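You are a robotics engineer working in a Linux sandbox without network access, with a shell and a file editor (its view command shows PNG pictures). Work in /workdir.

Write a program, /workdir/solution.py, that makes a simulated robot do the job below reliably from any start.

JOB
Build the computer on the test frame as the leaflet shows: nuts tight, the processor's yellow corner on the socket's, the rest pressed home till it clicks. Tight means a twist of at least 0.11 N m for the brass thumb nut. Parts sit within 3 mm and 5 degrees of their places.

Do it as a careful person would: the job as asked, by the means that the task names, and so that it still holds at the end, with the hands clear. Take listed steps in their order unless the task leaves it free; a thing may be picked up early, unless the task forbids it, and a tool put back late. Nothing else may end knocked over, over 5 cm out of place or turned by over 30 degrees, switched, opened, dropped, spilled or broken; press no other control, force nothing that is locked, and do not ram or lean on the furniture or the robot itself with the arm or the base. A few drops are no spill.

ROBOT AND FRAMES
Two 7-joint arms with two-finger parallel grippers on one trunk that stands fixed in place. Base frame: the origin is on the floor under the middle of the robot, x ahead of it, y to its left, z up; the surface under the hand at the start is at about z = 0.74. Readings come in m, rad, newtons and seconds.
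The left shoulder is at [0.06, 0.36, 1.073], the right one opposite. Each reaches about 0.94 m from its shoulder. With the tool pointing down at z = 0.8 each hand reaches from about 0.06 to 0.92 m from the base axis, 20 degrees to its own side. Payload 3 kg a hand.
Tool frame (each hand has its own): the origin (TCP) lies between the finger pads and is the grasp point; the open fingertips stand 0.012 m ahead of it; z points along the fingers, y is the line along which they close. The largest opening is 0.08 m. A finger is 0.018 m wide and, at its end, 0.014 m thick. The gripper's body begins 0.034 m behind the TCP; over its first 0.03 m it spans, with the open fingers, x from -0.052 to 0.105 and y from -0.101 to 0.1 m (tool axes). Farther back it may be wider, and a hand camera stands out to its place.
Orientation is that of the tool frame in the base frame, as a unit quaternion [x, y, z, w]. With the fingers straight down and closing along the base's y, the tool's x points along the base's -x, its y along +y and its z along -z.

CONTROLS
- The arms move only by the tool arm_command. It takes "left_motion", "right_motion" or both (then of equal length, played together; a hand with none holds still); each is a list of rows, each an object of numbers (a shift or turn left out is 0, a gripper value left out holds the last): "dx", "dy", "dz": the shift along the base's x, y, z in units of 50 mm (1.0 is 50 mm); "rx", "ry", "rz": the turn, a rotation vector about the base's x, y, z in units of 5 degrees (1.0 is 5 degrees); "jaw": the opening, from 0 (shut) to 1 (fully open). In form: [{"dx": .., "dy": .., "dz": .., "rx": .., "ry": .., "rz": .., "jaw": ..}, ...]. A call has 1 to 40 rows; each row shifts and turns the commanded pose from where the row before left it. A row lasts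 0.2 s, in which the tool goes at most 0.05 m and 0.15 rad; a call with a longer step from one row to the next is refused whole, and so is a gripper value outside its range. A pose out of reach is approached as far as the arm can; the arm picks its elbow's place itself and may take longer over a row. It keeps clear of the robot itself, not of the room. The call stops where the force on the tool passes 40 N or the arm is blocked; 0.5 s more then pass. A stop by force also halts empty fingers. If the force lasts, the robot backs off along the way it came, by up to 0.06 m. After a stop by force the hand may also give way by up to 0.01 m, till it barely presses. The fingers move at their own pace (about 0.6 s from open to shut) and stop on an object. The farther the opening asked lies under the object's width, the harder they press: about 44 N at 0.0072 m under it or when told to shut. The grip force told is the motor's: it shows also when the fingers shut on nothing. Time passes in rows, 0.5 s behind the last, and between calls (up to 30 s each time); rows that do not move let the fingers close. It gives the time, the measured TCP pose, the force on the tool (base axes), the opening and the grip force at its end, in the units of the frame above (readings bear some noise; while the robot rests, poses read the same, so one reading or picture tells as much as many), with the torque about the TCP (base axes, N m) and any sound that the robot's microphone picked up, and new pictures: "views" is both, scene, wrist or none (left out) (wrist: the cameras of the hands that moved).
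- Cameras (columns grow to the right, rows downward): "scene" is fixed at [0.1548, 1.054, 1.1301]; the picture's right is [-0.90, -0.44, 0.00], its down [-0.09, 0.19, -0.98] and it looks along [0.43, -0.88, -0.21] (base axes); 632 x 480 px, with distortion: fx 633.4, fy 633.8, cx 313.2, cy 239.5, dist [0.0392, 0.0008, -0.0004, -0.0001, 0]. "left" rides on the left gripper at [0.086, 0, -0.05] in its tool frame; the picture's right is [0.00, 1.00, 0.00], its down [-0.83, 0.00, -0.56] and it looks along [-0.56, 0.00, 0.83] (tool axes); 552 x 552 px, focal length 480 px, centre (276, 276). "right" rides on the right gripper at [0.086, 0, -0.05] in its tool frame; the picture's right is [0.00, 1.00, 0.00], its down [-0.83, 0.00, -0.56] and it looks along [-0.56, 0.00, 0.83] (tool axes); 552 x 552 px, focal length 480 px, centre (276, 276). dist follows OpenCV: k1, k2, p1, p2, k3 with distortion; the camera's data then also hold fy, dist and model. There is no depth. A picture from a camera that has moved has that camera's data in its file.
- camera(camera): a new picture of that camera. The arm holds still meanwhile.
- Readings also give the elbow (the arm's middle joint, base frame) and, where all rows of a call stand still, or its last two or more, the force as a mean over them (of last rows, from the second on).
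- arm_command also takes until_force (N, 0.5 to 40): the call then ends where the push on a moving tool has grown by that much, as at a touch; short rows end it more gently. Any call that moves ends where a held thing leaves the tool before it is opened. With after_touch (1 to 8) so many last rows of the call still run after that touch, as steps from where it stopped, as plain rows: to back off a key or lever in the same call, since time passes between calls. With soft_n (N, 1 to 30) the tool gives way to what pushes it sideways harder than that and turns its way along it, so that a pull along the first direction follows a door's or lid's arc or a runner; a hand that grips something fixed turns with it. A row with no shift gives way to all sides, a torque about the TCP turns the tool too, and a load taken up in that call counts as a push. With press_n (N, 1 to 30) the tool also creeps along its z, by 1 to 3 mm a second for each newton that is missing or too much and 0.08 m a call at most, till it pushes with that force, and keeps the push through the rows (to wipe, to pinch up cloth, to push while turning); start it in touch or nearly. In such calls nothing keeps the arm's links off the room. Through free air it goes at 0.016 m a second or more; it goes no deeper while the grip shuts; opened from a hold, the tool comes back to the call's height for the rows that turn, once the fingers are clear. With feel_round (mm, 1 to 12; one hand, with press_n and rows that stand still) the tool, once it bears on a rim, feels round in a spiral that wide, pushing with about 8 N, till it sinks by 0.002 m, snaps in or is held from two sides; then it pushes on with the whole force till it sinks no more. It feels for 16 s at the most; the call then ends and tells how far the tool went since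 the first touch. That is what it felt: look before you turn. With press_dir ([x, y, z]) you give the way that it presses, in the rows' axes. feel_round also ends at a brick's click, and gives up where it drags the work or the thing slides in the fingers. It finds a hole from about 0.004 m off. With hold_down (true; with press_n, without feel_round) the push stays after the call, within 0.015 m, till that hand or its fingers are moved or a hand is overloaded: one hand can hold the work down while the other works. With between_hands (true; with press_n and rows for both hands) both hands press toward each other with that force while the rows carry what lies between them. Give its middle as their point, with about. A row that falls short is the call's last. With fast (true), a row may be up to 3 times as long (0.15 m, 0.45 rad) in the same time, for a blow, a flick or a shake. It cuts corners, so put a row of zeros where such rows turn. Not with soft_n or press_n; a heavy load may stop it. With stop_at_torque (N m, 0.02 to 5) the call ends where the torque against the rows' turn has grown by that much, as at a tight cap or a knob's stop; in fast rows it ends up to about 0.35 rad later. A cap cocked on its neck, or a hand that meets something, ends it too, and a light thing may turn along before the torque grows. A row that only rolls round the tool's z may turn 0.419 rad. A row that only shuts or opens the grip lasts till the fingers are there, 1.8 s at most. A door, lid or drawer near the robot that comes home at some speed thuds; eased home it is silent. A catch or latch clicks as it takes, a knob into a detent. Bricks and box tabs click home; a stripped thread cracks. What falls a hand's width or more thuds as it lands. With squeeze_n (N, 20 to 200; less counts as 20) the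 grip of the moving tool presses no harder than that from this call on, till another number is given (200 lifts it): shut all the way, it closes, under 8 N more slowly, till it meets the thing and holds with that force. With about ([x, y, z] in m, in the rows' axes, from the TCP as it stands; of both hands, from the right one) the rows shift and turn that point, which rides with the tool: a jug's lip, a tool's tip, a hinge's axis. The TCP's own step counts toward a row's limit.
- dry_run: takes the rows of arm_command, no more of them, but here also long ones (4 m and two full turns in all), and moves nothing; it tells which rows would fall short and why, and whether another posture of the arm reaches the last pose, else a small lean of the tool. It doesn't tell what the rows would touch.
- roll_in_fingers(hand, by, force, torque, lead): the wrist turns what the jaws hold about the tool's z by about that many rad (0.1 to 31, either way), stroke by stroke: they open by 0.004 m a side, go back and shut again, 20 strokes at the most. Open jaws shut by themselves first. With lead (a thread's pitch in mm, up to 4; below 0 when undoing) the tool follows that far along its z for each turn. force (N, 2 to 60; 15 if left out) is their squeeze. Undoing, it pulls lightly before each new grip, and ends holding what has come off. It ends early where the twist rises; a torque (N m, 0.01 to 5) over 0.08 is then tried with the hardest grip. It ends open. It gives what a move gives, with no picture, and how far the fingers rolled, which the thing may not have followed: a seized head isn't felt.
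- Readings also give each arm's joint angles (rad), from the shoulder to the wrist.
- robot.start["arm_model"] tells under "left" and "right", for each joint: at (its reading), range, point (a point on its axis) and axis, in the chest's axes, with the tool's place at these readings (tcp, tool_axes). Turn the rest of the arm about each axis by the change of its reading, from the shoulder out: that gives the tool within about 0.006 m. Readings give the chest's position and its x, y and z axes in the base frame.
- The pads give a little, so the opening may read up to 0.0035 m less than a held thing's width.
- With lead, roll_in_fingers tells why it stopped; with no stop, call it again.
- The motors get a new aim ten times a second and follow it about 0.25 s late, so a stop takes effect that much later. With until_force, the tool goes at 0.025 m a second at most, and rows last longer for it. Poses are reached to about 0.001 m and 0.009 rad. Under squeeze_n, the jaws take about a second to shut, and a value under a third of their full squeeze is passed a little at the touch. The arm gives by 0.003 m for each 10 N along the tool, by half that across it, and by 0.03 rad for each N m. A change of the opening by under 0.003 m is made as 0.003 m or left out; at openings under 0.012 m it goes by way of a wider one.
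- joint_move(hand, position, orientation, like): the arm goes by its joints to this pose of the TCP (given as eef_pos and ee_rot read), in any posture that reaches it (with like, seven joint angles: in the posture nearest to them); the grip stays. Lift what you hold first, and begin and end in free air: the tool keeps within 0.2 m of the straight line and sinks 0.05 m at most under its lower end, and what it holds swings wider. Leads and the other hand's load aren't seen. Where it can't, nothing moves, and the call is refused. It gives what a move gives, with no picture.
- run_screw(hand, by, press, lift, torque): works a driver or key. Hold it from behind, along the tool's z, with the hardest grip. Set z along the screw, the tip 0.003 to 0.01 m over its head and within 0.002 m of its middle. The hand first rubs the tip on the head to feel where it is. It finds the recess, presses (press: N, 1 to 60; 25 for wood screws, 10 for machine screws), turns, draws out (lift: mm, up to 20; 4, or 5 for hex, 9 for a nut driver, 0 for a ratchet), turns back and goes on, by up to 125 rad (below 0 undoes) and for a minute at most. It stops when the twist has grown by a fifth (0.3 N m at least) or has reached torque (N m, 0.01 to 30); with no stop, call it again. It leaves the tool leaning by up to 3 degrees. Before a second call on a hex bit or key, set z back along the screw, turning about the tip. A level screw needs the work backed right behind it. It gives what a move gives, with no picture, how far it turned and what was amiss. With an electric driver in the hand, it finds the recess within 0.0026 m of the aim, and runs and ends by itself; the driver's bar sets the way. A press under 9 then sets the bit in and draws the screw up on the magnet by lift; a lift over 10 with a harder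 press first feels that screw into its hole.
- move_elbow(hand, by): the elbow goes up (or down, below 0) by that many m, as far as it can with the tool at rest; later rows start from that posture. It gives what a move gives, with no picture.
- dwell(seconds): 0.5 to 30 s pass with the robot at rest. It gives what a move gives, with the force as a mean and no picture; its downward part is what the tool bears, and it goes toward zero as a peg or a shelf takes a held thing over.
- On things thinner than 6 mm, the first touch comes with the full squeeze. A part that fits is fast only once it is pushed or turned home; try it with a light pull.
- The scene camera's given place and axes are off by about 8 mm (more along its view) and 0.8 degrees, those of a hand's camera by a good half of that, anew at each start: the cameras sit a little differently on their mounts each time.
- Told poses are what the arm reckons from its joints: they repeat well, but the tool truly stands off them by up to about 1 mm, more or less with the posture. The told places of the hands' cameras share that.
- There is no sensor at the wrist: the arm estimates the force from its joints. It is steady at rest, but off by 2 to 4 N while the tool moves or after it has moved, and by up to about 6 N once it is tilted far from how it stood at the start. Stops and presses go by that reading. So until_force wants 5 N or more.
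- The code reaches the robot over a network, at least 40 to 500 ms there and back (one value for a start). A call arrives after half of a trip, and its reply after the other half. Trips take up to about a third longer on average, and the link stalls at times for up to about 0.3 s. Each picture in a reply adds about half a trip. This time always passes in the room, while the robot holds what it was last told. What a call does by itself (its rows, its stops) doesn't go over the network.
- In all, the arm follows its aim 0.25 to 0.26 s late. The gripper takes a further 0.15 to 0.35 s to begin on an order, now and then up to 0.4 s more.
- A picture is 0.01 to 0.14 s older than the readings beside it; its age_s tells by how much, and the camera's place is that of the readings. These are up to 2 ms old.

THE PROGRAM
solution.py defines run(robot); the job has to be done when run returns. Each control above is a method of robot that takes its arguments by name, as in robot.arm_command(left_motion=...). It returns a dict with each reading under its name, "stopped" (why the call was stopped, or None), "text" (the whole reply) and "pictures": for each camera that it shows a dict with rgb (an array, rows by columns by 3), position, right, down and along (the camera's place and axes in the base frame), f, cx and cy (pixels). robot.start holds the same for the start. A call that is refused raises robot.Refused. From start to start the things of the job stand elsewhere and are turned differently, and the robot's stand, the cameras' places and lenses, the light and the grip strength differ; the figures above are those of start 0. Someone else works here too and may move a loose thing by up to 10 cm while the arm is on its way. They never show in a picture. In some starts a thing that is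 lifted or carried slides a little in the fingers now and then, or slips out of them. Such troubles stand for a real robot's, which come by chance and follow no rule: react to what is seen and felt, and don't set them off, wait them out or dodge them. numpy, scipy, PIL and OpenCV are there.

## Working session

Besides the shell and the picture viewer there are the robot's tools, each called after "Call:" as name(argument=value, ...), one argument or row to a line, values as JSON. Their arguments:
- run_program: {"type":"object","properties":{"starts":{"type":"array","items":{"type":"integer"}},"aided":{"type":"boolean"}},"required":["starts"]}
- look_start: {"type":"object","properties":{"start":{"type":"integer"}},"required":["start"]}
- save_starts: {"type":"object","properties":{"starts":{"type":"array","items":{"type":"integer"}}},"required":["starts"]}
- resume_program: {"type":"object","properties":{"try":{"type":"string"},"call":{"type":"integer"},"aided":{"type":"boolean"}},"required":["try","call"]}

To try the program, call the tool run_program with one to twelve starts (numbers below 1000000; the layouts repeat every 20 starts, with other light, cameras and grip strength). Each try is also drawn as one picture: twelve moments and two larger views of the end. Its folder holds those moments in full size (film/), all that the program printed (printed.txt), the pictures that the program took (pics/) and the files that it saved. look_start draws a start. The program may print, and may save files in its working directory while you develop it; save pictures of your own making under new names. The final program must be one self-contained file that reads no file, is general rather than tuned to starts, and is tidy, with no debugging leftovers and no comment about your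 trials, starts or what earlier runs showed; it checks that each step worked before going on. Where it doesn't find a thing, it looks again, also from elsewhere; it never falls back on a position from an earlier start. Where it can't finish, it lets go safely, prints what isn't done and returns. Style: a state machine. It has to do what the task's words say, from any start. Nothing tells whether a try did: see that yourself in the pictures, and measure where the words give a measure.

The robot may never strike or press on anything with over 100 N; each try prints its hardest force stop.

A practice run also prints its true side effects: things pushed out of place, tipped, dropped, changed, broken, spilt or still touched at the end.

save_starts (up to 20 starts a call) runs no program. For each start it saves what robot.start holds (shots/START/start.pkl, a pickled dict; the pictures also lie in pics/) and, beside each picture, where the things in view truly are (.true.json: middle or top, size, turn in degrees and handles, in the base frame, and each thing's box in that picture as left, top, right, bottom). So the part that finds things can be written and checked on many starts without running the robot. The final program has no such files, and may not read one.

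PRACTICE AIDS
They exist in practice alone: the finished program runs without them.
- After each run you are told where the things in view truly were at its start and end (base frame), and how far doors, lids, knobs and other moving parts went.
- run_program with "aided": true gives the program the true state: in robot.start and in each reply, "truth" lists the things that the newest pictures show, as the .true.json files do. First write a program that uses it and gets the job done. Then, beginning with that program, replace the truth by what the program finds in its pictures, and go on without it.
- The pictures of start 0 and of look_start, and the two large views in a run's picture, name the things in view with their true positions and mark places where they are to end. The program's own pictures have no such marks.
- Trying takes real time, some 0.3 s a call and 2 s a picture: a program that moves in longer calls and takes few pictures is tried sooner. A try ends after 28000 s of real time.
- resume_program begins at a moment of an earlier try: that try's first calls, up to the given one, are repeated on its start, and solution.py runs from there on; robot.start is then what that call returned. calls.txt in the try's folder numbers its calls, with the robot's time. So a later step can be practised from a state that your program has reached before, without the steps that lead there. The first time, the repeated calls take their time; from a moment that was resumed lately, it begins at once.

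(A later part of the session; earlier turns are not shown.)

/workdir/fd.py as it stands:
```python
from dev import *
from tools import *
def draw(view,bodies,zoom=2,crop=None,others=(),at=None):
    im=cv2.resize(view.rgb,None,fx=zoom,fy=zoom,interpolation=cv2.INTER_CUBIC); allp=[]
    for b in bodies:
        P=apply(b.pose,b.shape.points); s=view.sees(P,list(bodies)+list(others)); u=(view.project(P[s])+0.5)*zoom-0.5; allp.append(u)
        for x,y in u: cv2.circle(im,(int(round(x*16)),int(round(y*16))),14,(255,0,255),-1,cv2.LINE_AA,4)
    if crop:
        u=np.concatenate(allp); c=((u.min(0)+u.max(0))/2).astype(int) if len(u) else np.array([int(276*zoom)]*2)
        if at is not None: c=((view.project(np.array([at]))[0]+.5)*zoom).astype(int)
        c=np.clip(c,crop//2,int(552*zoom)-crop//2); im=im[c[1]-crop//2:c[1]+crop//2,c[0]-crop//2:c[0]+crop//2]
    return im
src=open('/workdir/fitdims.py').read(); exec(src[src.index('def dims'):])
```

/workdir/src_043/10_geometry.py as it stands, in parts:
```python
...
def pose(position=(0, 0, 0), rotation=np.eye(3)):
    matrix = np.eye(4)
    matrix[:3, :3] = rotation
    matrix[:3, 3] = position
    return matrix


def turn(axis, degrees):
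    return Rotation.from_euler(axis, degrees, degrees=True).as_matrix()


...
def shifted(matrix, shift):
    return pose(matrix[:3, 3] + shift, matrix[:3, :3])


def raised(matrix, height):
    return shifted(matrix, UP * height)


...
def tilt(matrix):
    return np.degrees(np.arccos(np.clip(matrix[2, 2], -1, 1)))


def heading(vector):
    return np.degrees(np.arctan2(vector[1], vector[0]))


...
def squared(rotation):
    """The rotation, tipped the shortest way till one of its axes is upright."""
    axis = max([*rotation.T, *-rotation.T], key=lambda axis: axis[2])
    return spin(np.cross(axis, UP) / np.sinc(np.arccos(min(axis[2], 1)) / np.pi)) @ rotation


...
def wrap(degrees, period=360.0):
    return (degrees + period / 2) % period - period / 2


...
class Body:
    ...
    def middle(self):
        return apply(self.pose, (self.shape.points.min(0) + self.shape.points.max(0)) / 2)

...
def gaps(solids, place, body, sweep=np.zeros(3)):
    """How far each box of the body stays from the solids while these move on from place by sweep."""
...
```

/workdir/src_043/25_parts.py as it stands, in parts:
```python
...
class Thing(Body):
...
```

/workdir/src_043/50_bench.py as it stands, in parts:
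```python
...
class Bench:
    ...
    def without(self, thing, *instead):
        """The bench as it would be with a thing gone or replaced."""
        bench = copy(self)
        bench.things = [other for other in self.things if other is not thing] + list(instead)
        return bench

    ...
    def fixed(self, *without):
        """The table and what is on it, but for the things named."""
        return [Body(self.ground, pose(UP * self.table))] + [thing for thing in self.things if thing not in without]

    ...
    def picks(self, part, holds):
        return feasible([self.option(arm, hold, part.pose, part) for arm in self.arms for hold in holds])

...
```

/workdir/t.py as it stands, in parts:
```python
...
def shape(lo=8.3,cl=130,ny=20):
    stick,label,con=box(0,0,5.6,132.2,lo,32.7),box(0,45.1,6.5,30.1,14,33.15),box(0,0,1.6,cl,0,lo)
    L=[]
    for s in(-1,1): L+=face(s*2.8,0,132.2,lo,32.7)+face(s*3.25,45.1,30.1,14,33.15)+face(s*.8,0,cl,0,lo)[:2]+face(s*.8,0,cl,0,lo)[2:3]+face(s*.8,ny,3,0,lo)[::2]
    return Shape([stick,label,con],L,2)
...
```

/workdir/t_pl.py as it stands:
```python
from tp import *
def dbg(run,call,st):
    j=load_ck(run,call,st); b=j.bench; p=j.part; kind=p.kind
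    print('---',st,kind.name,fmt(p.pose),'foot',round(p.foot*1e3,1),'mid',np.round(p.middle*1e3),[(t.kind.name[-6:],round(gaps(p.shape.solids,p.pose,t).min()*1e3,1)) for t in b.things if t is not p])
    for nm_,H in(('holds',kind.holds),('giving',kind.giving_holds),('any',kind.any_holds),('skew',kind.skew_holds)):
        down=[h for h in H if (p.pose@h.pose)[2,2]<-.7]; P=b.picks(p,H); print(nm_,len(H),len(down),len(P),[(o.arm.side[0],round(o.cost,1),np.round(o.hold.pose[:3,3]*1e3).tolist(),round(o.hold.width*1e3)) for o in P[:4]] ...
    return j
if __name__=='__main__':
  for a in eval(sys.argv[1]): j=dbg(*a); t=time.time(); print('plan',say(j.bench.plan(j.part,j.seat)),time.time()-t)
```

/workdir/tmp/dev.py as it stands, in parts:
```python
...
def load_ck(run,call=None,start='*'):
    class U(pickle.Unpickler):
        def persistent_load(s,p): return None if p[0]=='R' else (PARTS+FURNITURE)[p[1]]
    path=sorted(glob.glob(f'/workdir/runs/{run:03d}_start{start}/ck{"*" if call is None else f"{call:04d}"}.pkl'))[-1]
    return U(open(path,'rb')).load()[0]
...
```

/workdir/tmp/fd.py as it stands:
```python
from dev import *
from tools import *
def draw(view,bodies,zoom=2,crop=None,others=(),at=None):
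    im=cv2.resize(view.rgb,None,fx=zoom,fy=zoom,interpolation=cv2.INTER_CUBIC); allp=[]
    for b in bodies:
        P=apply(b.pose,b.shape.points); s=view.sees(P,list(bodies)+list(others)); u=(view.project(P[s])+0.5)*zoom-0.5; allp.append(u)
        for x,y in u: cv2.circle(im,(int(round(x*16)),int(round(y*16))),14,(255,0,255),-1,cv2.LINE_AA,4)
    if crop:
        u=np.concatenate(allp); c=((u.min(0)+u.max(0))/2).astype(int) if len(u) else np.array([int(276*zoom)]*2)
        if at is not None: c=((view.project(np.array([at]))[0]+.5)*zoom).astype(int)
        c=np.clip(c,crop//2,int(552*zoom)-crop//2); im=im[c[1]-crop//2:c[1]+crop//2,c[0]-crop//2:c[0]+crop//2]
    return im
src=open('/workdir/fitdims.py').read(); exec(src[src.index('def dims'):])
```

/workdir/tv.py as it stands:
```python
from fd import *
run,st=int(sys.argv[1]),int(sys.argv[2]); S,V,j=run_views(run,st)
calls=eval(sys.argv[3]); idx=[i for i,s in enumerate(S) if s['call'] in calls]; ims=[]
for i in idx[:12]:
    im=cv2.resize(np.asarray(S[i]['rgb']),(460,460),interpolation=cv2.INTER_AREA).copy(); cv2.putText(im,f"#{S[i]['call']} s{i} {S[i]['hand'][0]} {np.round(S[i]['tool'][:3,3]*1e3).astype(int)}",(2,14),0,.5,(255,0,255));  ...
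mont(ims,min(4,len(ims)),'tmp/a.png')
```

View /workdir/tmp/a.png

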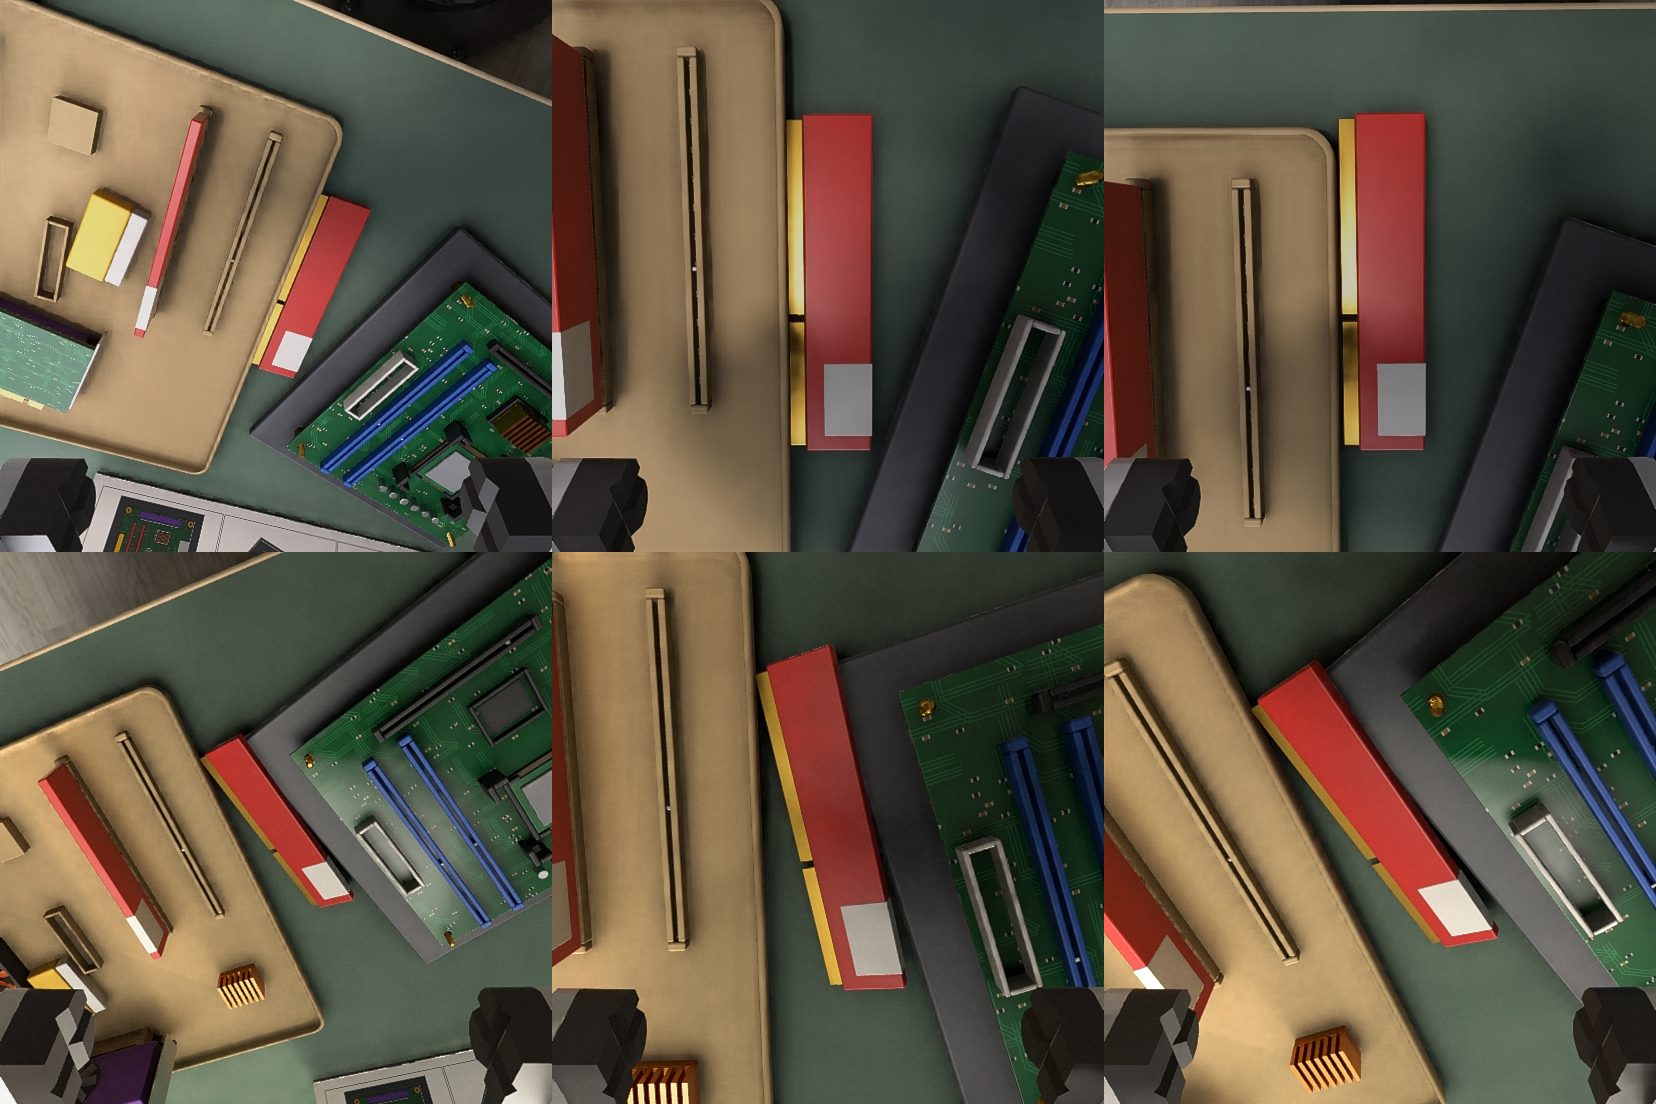

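```bash
cd /workdir; export OMP_NUM_THREADS=1; cat > t8.py <<'E'
from t_pl import *
for a in[(44,461,307),(44,390,317),(44,421,307)]:
    j=load_ck(*a); b=j.bench; part=j.part; print(a,fmt(part.pose),[(t.kind.name[-6:],np.round(t.middle*1e3).tolist(),round(tilt(t.pose))) for t in b.things if t.kind in PARTS[2:]])
    bodies, lifted = b.fixed(part), raised(part.pose, 1.5 * MM)
    front = min(thing.pose[0, 3] for thing in b.things if thing.kind not in PARTS) - 0.09
    room=lambda solids, place, sweep: np.concatenate([gaps(solids, place, body, sweep) for body in bodies])
    aligned=heading(min(squared(part.pose[:3, :3]).T, key=lambda axis: abs(axis[2])))
    least = np.minimum(room(part.shape.solids, lifted, np.zeros(3)), MM) - 0.5 * MM
    print('front',front,'aligned',aligned)
    for angle in aligned + np.arange(0, 360, 45):
        row=[]
        for length in (0.025, 0.05, 0.08, 0.12):
            shift = length * turn("z", angle)[:, 0]
            moved, graze = Thing(part.kind, shifted(part.pose, shift)), max((least - room(part.shape.solids, lifted, shift)).max(), 0)
            row.append(f"g{graze*1e3:.0f} {'F' if moved.middle[0] <= min(front, part.middle[0] - 0.01) else ''} p{len(b.without(part).picks(moved, part.kind.holds + part.kind.any_holds)) if graze<.006 else '-'}")
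        print(round(wrap(angle)),row)
E
python3 t8.py & python3 tv.py 44 312 "[230,243,245,247,250,251,252,253,254,255,256,257,258,259,260]"; wait; sed -n '/call 248/,/call 262/p' runs/044_start312/log.txt | cut -c1-220 | head -40
```

```text
(44, 461, 307) 363.55 -164.11 742.83 / -167.99 -89.25 78.52 [('module', [363.0, -147.0, 743.0], 90), ('module', [390.0, -241.0, 764.0], 0)]
front 0.35761097138635545 aligned 90.53321769536421
91 ['g5  p60', 'g9  p-', 'g9  p-', 'g9  p-']
136 ['g0 F p119', 'g4 F p87', 'g9 F p-', 'g9 F p-']
-179 ['g0 F p12', 'g0 F p60', 'g0 F p96', 'g0 F p162']
-134 ['g7 F p-', 'g7 F p-', 'g7 F p-', 'g7 F p-']
-89 ['g7  p-', 'g7  p-', 'g7  p-', 'g7  p-']
-44 ['g7  p-', 'g7  p-', 'g7  p-', 'g7  p-']
1 ['g0  p0', 'g0  p0', 'g8  p-', 'g9  p-']
46 ['g4  p59', 'g9  p-', 'g9  p-', 'g9  p-']
(44, 390, 317) 454.04 -150.70 742.90 / -72.82 -67.50 -4.64 [('module', [451.0, -136.0, 749.0], 68), ('module', [431.0, -240.0, 764.0], 0)]
front 0.36592173519441706 aligned 12.535520872226353
13 ['g0  p0', 'g0  p0', 'g0  p0', 'g0  p0']
58 ['g4  p0', 'g10  p-', 'g11  p-', 'g11  p-']
103 ['g7  p-', 'g10  p-', 'g11  p-', 'g11  p-']
148 ['g5  p0', 'g10  p-', 'g10  p-', 'g10 F p-']
-167 ['g4  p0', 'g6  p-', 'g7  p-', 'g8 F p-']
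-122 ['g7  p-', 'g8  p-', 'g9  p-', 'g13  p-']
-77 ['g8  p-', 'g8  p-', 'g12  p-', 'g12  p-']
-32 ['g6  p-', 'g8  p-', 'g8  p-', 'g12  p-']
(44, 421, 307) 411.31 -165.37 743.18 / 136.11 -89.20 134.10 [('module', [411.0, -149.0, 743.0], 91), ('module', [390.0, -241.0, 764.0], 0)]
front 0.35761097138635545 aligned 90.21672739687605
90 ['g9  p-', 'g9  p-', 'g9  p-', 'g9  p-']
135 ['g7  p-', 'g9  p-', 'g9 F p-', 'g9 F p-']
-180 ['g0  p0', 'g3  p4', 'g3 F p35', 'g3 F p101']
-135 ['g6  p0', 'g6  p4', 'g7 F p-', 'g8 F p-']
-90 ['g6  p0', 'g6  p0', 'g6  p0', 'g6  p0']
-45 ['g6  p0', 'g6  p4', 'g6  p0', 'g6  p0']
0 ['g4  p0', 'g8  p-', 'g9  p-', 'g9  p-']
45 ['g9  p-', 'g9  p-', 'g9  p-', 'g9  p-']
== hand_over:processor try 2 real 949 call 248
#249 t=731 l arm_ motion=25 | 435.6 24.6 979.1 ypr -90.2 -0.1 -0.2 F [-1.2, 1.4, 0.1] T [-0.2, 0.16, 0.31] w 36.2/40
#250 t=735 l arm_ motion=19 | 435.3 24.5 978.7 ypr 89.6 -75.1 -179.6 F [2.6, 1.7, -0.6] T [-0.12, -0.2, 0.1] w 36.2/40
#251 shot 79 left hand_over:processor
    held -2.15 -0.13 14.17 / -0.13 -46.53 0.20 0.61
!! TROUBLE hand_over the processor has swung in the fingers
== recover:processor try 3 real 958 call 251
#252 t=737 l arm_ motion=1 | 435.3 24.5 978.7 ypr 89.3 -75.0 -179.4 F [2.6, 1.6, -0.8] T [-0.14, -0.21, 0.09] w 36.2/40
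== set_aside:processor try 3 real 959 call 252
!! TROUBLE set_aside there is no place to lay the processor down
== recover:processor try 4 real 961 call 252
#253 t=739 l arm_ motion=1 | 435.3 24.5 978.7 ypr 89.6 -75.1 -179.6 F [2.6, 1.7, -0.7] T [-0.14, -0.21, 0.09] w 36.2/40
    plan processor 2.95 left hold -0.17 -8.05 -16.72 / -90.56 -76.53 -179.65 open 50.4 yaw 1 | 0.54 right hold 0.00 0.00 12.40 / 180.00 0.00 0.00 open 49.4 yaw 0 | 1.99 right hold 0.00 0.00 12.40 / 180.00 0.00 0.00 open 
== hand_over:processor try 4 real 962 call 253
#254 t=741 l arm_ motion=6 | 435.4 29.2 973.7 ypr 91.4 -76.3 178.5 F [3.2, 0.9, -0.4] T [-0.17, -0.07, 0.22] w 36.2/40
#255 shot 80 left hand_over:processor
    held -2.15 -0.13 14.17 / -0.13 -46.53 0.20 0.65
#256 t=744 r arm_ motion=4 | 474.5 -398.6 1067.1 ypr 0.3 -0.3 -0.3 F [0.0, 1.6, -1.0] T [-0.36, -0.08, -0.06] w 80.0/0
#257 t=748 r arm_ motion=17 | 467.1 67.3 1066.4 ypr 0.6 -0.8 -0.3 F [-0.4, -0.3, -0.9] T [-0.28, -0.09, 0.08] w 49.0/0
#258 shot 81 right hand_over:processor
    examine processor 1v 0.24 @ 443.48 14.49 985.34 / -179.98 0.42 0.09 d 8.34 -6.68 -5.09 / -0.00 -0.00 -0.25 0.2s
#259 t=751 r arm_ motion=7 | 434.8 21.6 1047.9 ypr 0.6 -0.8 -0.3 F [-0.4, 0.2, -0.5] T [-0.28, 0.07, 0.01] w 49.0/0
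#260 shot 82 right hand_over:processor
    examine processor 2v 0.18/0.10 @ 443.92 14.37 984.62 / 179.98 0.42 0.08 d 0.44 -0.12 -0.72 / 0.01 0.01 -0.04 0.1s
    examine processor 2v 0.22/0.18 @ 446.16 15.55 984.45 / 179.91 0.47 0.03 d 2.24 1.18 -0.17 / 0.05 -0.05 -0.07 0.1s
!! TROUBLE hand_over the processor is not where it was
== recover:processor try 5 real 975 call 260
#261 t=754 l arm_ motion=1 | 435.3 29.0 973.7 ypr 91.2 -76.4 178.8 F [3.1, 2.2, -0.6] T [-0.09, -0.04, -0.02] w 36.2/40
    plan processor 2.95 left hold -0.17 -8.05 -16.72 / -90.56 -76.53 -179.65 open 50.4 yaw 1 | 0.54 right hold 0.00 0.00 12.40 / 180.00 0.00 0.00 open 49.4 yaw 0 | 1.99 right hold 0.00 0.00 12.40 / 180.00 0.00 0.00 open 
== hand_over:processor try 5 real 976 call 261
#262 t=758 r arm_ motion=17 | 434.8 -391.3 980.8 ypr 0.1 -0.1 -0.2 F [-1.2, -0.4, -1.6] T [-0.06, -0.21, 0.0] w 49.0/0
#263 t=760 l arm_ motion=6 | 435.3 29.0 973.7 ypr 91.2 -76.4 178.8 F [2.6, 2.5, -0.5] T [-0.11, -0.03, 0.26] w 36.2/40
#264 shot 83 left hand_over:processor
    held -2.15 -0.13 14.17 / -0.13 -46.53 0.20 0.63
#265 t=762 r arm_ motion=4 | 434.5 -391.0 1066.3 ypr 0.1 -0.2 -0.2 F [0.3, 0.9, -1.9] T [-0.3, 0.07, -0.07] w 49.0/0
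#266 t=766 r arm_ motion=17 | 468.5 66.4 1065.8 ypr 0.5 -0.5 -0.6 F [-0.1, 0.1, -1.5] T [-0.15, -0.04, -0.04] w 49.0/0
#267 shot 84 right hand_over:processor
    examine processor 1v 0.21 @ 441.81 16.97 989.71 / 179.94 0.36 0.15 d 6.74 -4.02 -0.73 / 0.00 0.00 -0.37 0.3s
#268 t=770 r arm_ motion=7 | 434.8 21.0 1048.2 ypr 0.5 -0.6 -0.5 F [0.6, 0.4, -1.2] T [-0.16, 0.14, 0.06] w 49.0/0
#269 shot 85 right hand_over:processor
```

View /workdir/tmp/a.png

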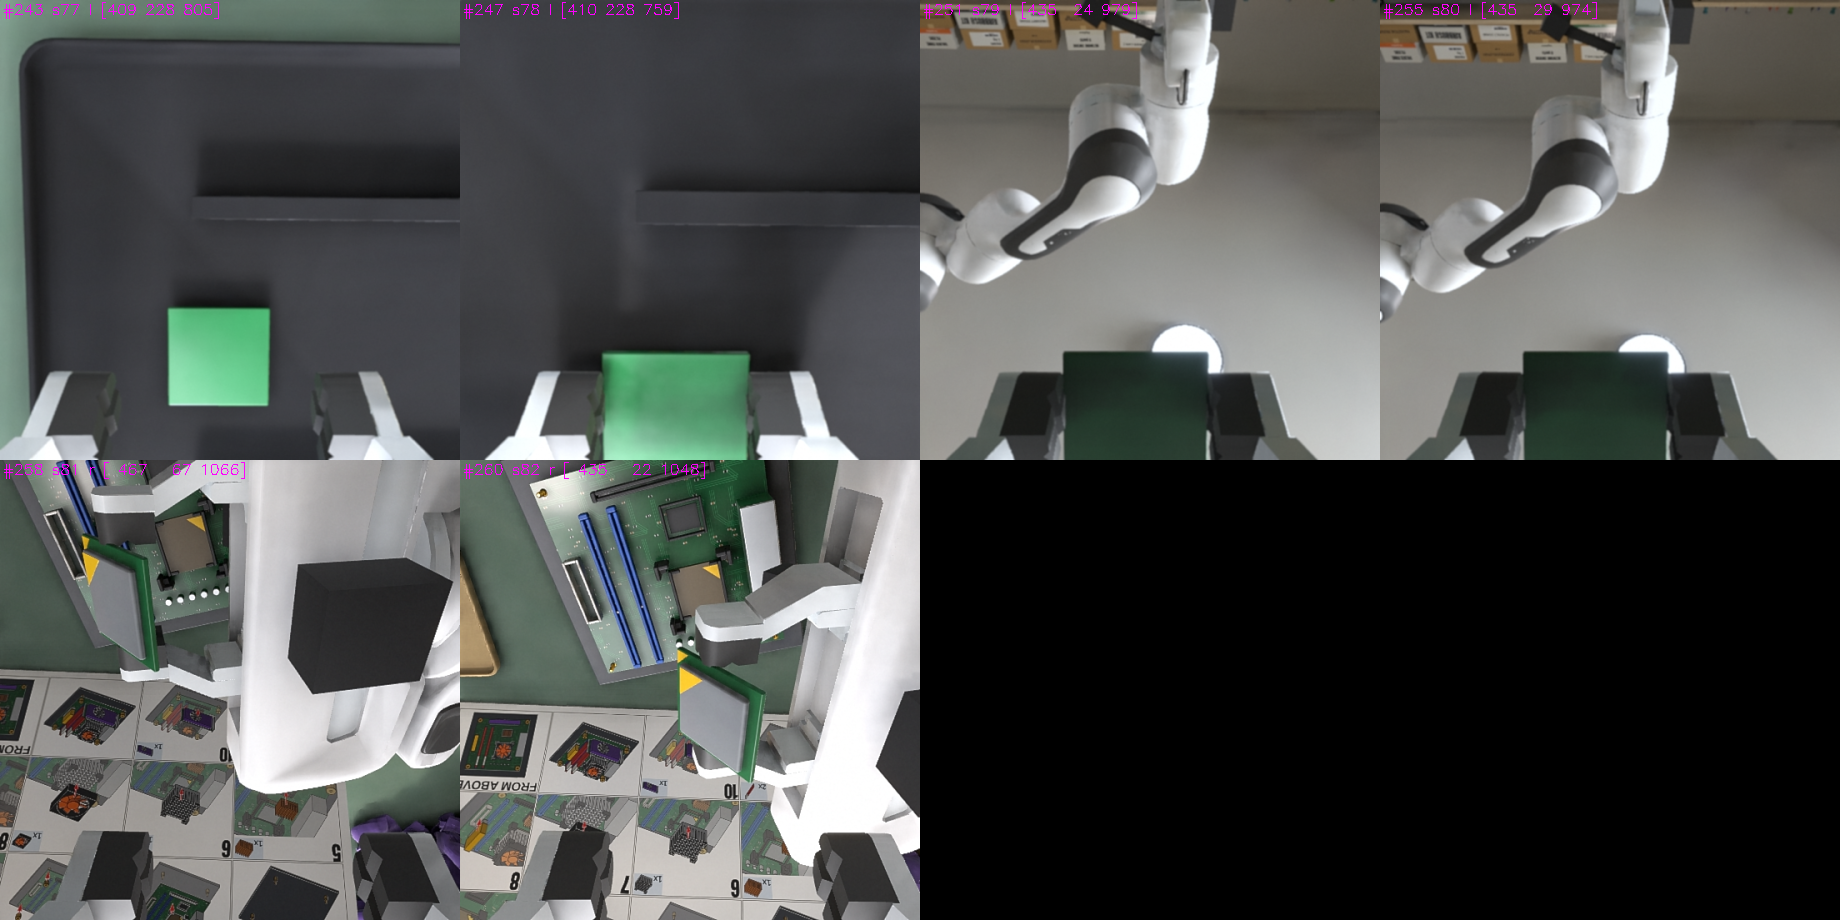

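```bash
cd /workdir; export OMP_NUM_THREADS=1; grep -n -E "thud|detect graphics|take_stock graphics" runs/044_start307/log.txt | cut -c1-200 | head; sed -n '/call 139/,/call 175/p' runs/044_start307/log.txt | grep -E "^#" | grep -v shot | cut -c1-130 | head -30; python3 tv.py 44 307 "[11,13,15,17,103,104,105,106,107,108,124,125,126,127,128,285,286,370,371]"
```

```text
35:    detect graphics card [('551.96 -338.65 743.50 / -89.97 0.00 0.00', 0.53), ('552.05 -338.81 743.50 / -89.91 0.00 0.00', 0.51), ('552.02 -346.47 743.50 / -89.88 0.00 0.00', 0.4)] 1.8s
#140 t=400 r arm_ motion=3 | 446.8 -158.1 904.5 ypr -19.9 7.8 -0.2 F [3.4, 0.0, -2.0] T [0.18, 0.38, 0.02] w 79.9/0
#141 t=404 r arm_ motion=17 | 527.2 -32.9 904.7 ypr 71.3 11.9 -0.1 F [0.0, -1.4, -0.7] T [0.22, -0.01, -0.07] w 79.9/0
#143 t=406 r arm_ motion=2 | 527.1 -32.9 904.7 ypr 71.3 11.9 -0.1 F [0.0, -1.4, -0.8] T [0.22, -0.01, -0.05] w 79.9/0
#144 t=409 r arm_ motion=8 | 432.3 -1.9 905.0 ypr 71.2 11.9 -0.1 F [1.1, -0.8, -1.0] T [0.12, 0.14, -0.22] w 79.9/0
#146 t=415 r arm_ motion=17 | 495.9 -422.7 980.0 ypr 0.1 0.0 0.0 F [-0.3, -1.5, 0.7] T [0.02, -0.06, -0.05] w 79.9/0
#147 t=418 r arm_ motion=10 | 433.6 -573.5 980.2 ypr 0.1 0.0 -0.1 F [1.1, -1.2, 0.8] T [0.09, 0.15, -0.08] w 79.9/0
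#148 t=420 r join sition=[0.43401834496208797, -0.5737352886108014, 0.9801] like=[-0.8193688426738366, -0.241, 0.3, 2.571, 0.2, 0.
#149 t=422 r arm_ motion=7 | 464.5 -624.5 980.2 ypr -0.3 -0.1 0.2 F [1.7, -0.3, -0.3] T [0.06, 0.21, -0.07] w 79.9/0
#150 t=429 l arm_ motion=25 | 463.1 -203.9 821.9 ypr -101.4 6.9 5.9 F [1.3, -0.2, 1.2] T [-0.04, 0.1, 0.03] w 50.8/0
#152 t=432 l arm_ motion=7 | 430.3 -152.4 809.9 ypr -101.3 6.9 5.9 F [-0.9, -0.6, 0.5] T [0.04, -0.09, -0.01] w 50.8/0
#154 t=435 l arm_ motion=2 | 429.7 -153.8 798.8 ypr -101.3 6.6 5.4 F [-0.5, -0.2, 0.2] T [0.13, 0.05, -0.08] w 50.8/0
#155 t=437 l arm_ motion=8 _force=7 | 433.7 -154.7 764.0 ypr -101.3 6.6 5.4 F [-0.9, -1.1, -0.1] T [0.1, -0.13, -0.06] w 50.8/0
#156 t=439 l arm_ motion=1 | 433.8 -154.6 764.1 ypr -101.3 6.6 5.4 F [-1.0, -1.1, 0.2] T [0.12, -0.16, -0.07] w 36.4/31
#158 t=442 l arm_ motion=6 | 433.6 -154.2 784.3 ypr -101.3 6.6 5.4 F [-1.8, 0.3, -1.1] T [-0.03, -0.35, -0.03] w 36.4/31
#159 t=446 l arm_ motion=15 | 456.6 8.0 986.3 ypr -89.8 0.0 0.0 F [-1.5, 1.7, -1.3] T [-0.18, -0.27, -0.13] w 36.4/31
#160 t=451 l arm_ motion=19 | 457.1 7.7 986.2 ypr 88.9 -75.2 -178.9 F [-2.7, -4.1, -1.2] T [-0.3, 0.28, 0.29] w 36.4/31
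#162 t=453 r arm_ motion=4 | 463.8 -624.0 1075.9 ypr -0.3 -0.1 0.2 F [0.1, 0.8, 1.9] T [-0.02, 0.01, -0.23] w 79.9/0
#163 t=461 r arm_ motion=34 | 423.5 -26.3 1075.9 ypr 179.9 -0.6 -44.8 F [0.4, 0.1, 0.1] T [0.0, -0.03, -0.02] w 49.0/0
#165 t=465 r arm_ motion=7 | 457.2 -45.9 1030.3 ypr 179.8 -0.6 -44.8 F [0.7, -0.2, -1.7] T [0.18, 0.06, 0.03] w 49.0/0
#167 t=467 r arm_ motion=2 | 457.9 -37.9 1023.3 ypr 179.9 -0.6 -44.7 F [2.1, -1.1, -0.8] T [0.29, 0.08, 0.17] w 49.0/0
#168 t=470 r arm_ motion=8 _force=7 | 458.7 -13.4 998.6 ypr 179.9 -0.7 -44.7 F [1.4, -1.6, -1.7] T [0.46, 0.02, 0.04] w 49.0/0
#169 t=471 r arm_ motion=1 | 458.6 -13.1 999.3 ypr 179.9 -0.7 -44.7 F [1.1, -1.5, -1.8] T [0.43, -0.03, 0.02] w 36.4/32
#171 t=474 l arm_ motion=1 | 456.8 7.9 986.3 ypr 88.7 -75.2 -178.7 F [-3.6, -5.1, -0.5] T [-0.22, 0.14, 0.3] w 48.4/0
#172 t=475 l arm_ motion=5 | 456.4 42.5 977.1 ypr 88.7 -75.2 -178.7 F [-3.7, -4.2, -1.6] T [-0.29, 0.24, 0.26] w 48.4/0
#173 t=477 l arm_ motion=6 | 456.7 235.5 977.4 ypr 88.7 -75.2 -178.7 F [-4.4, -4.4, -1.8] T [-0.34, 0.15, 0.18] w 48.4/0
#174 t=478 l arm_ motion=2 | 456.7 235.5 979.3 ypr 88.7 -75.2 -178.7 F [-4.3, -4.1, -1.6] T [-0.47, 0.29, 0.18] w 48.4/0
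#175 t=483 l join sition=[0.42, 0.42, 1.04] like=[-0.4648783949760533, 0.337, 0.3, 2.487, 0.2, 0.8, -0.16487839497605333] tation=[
```

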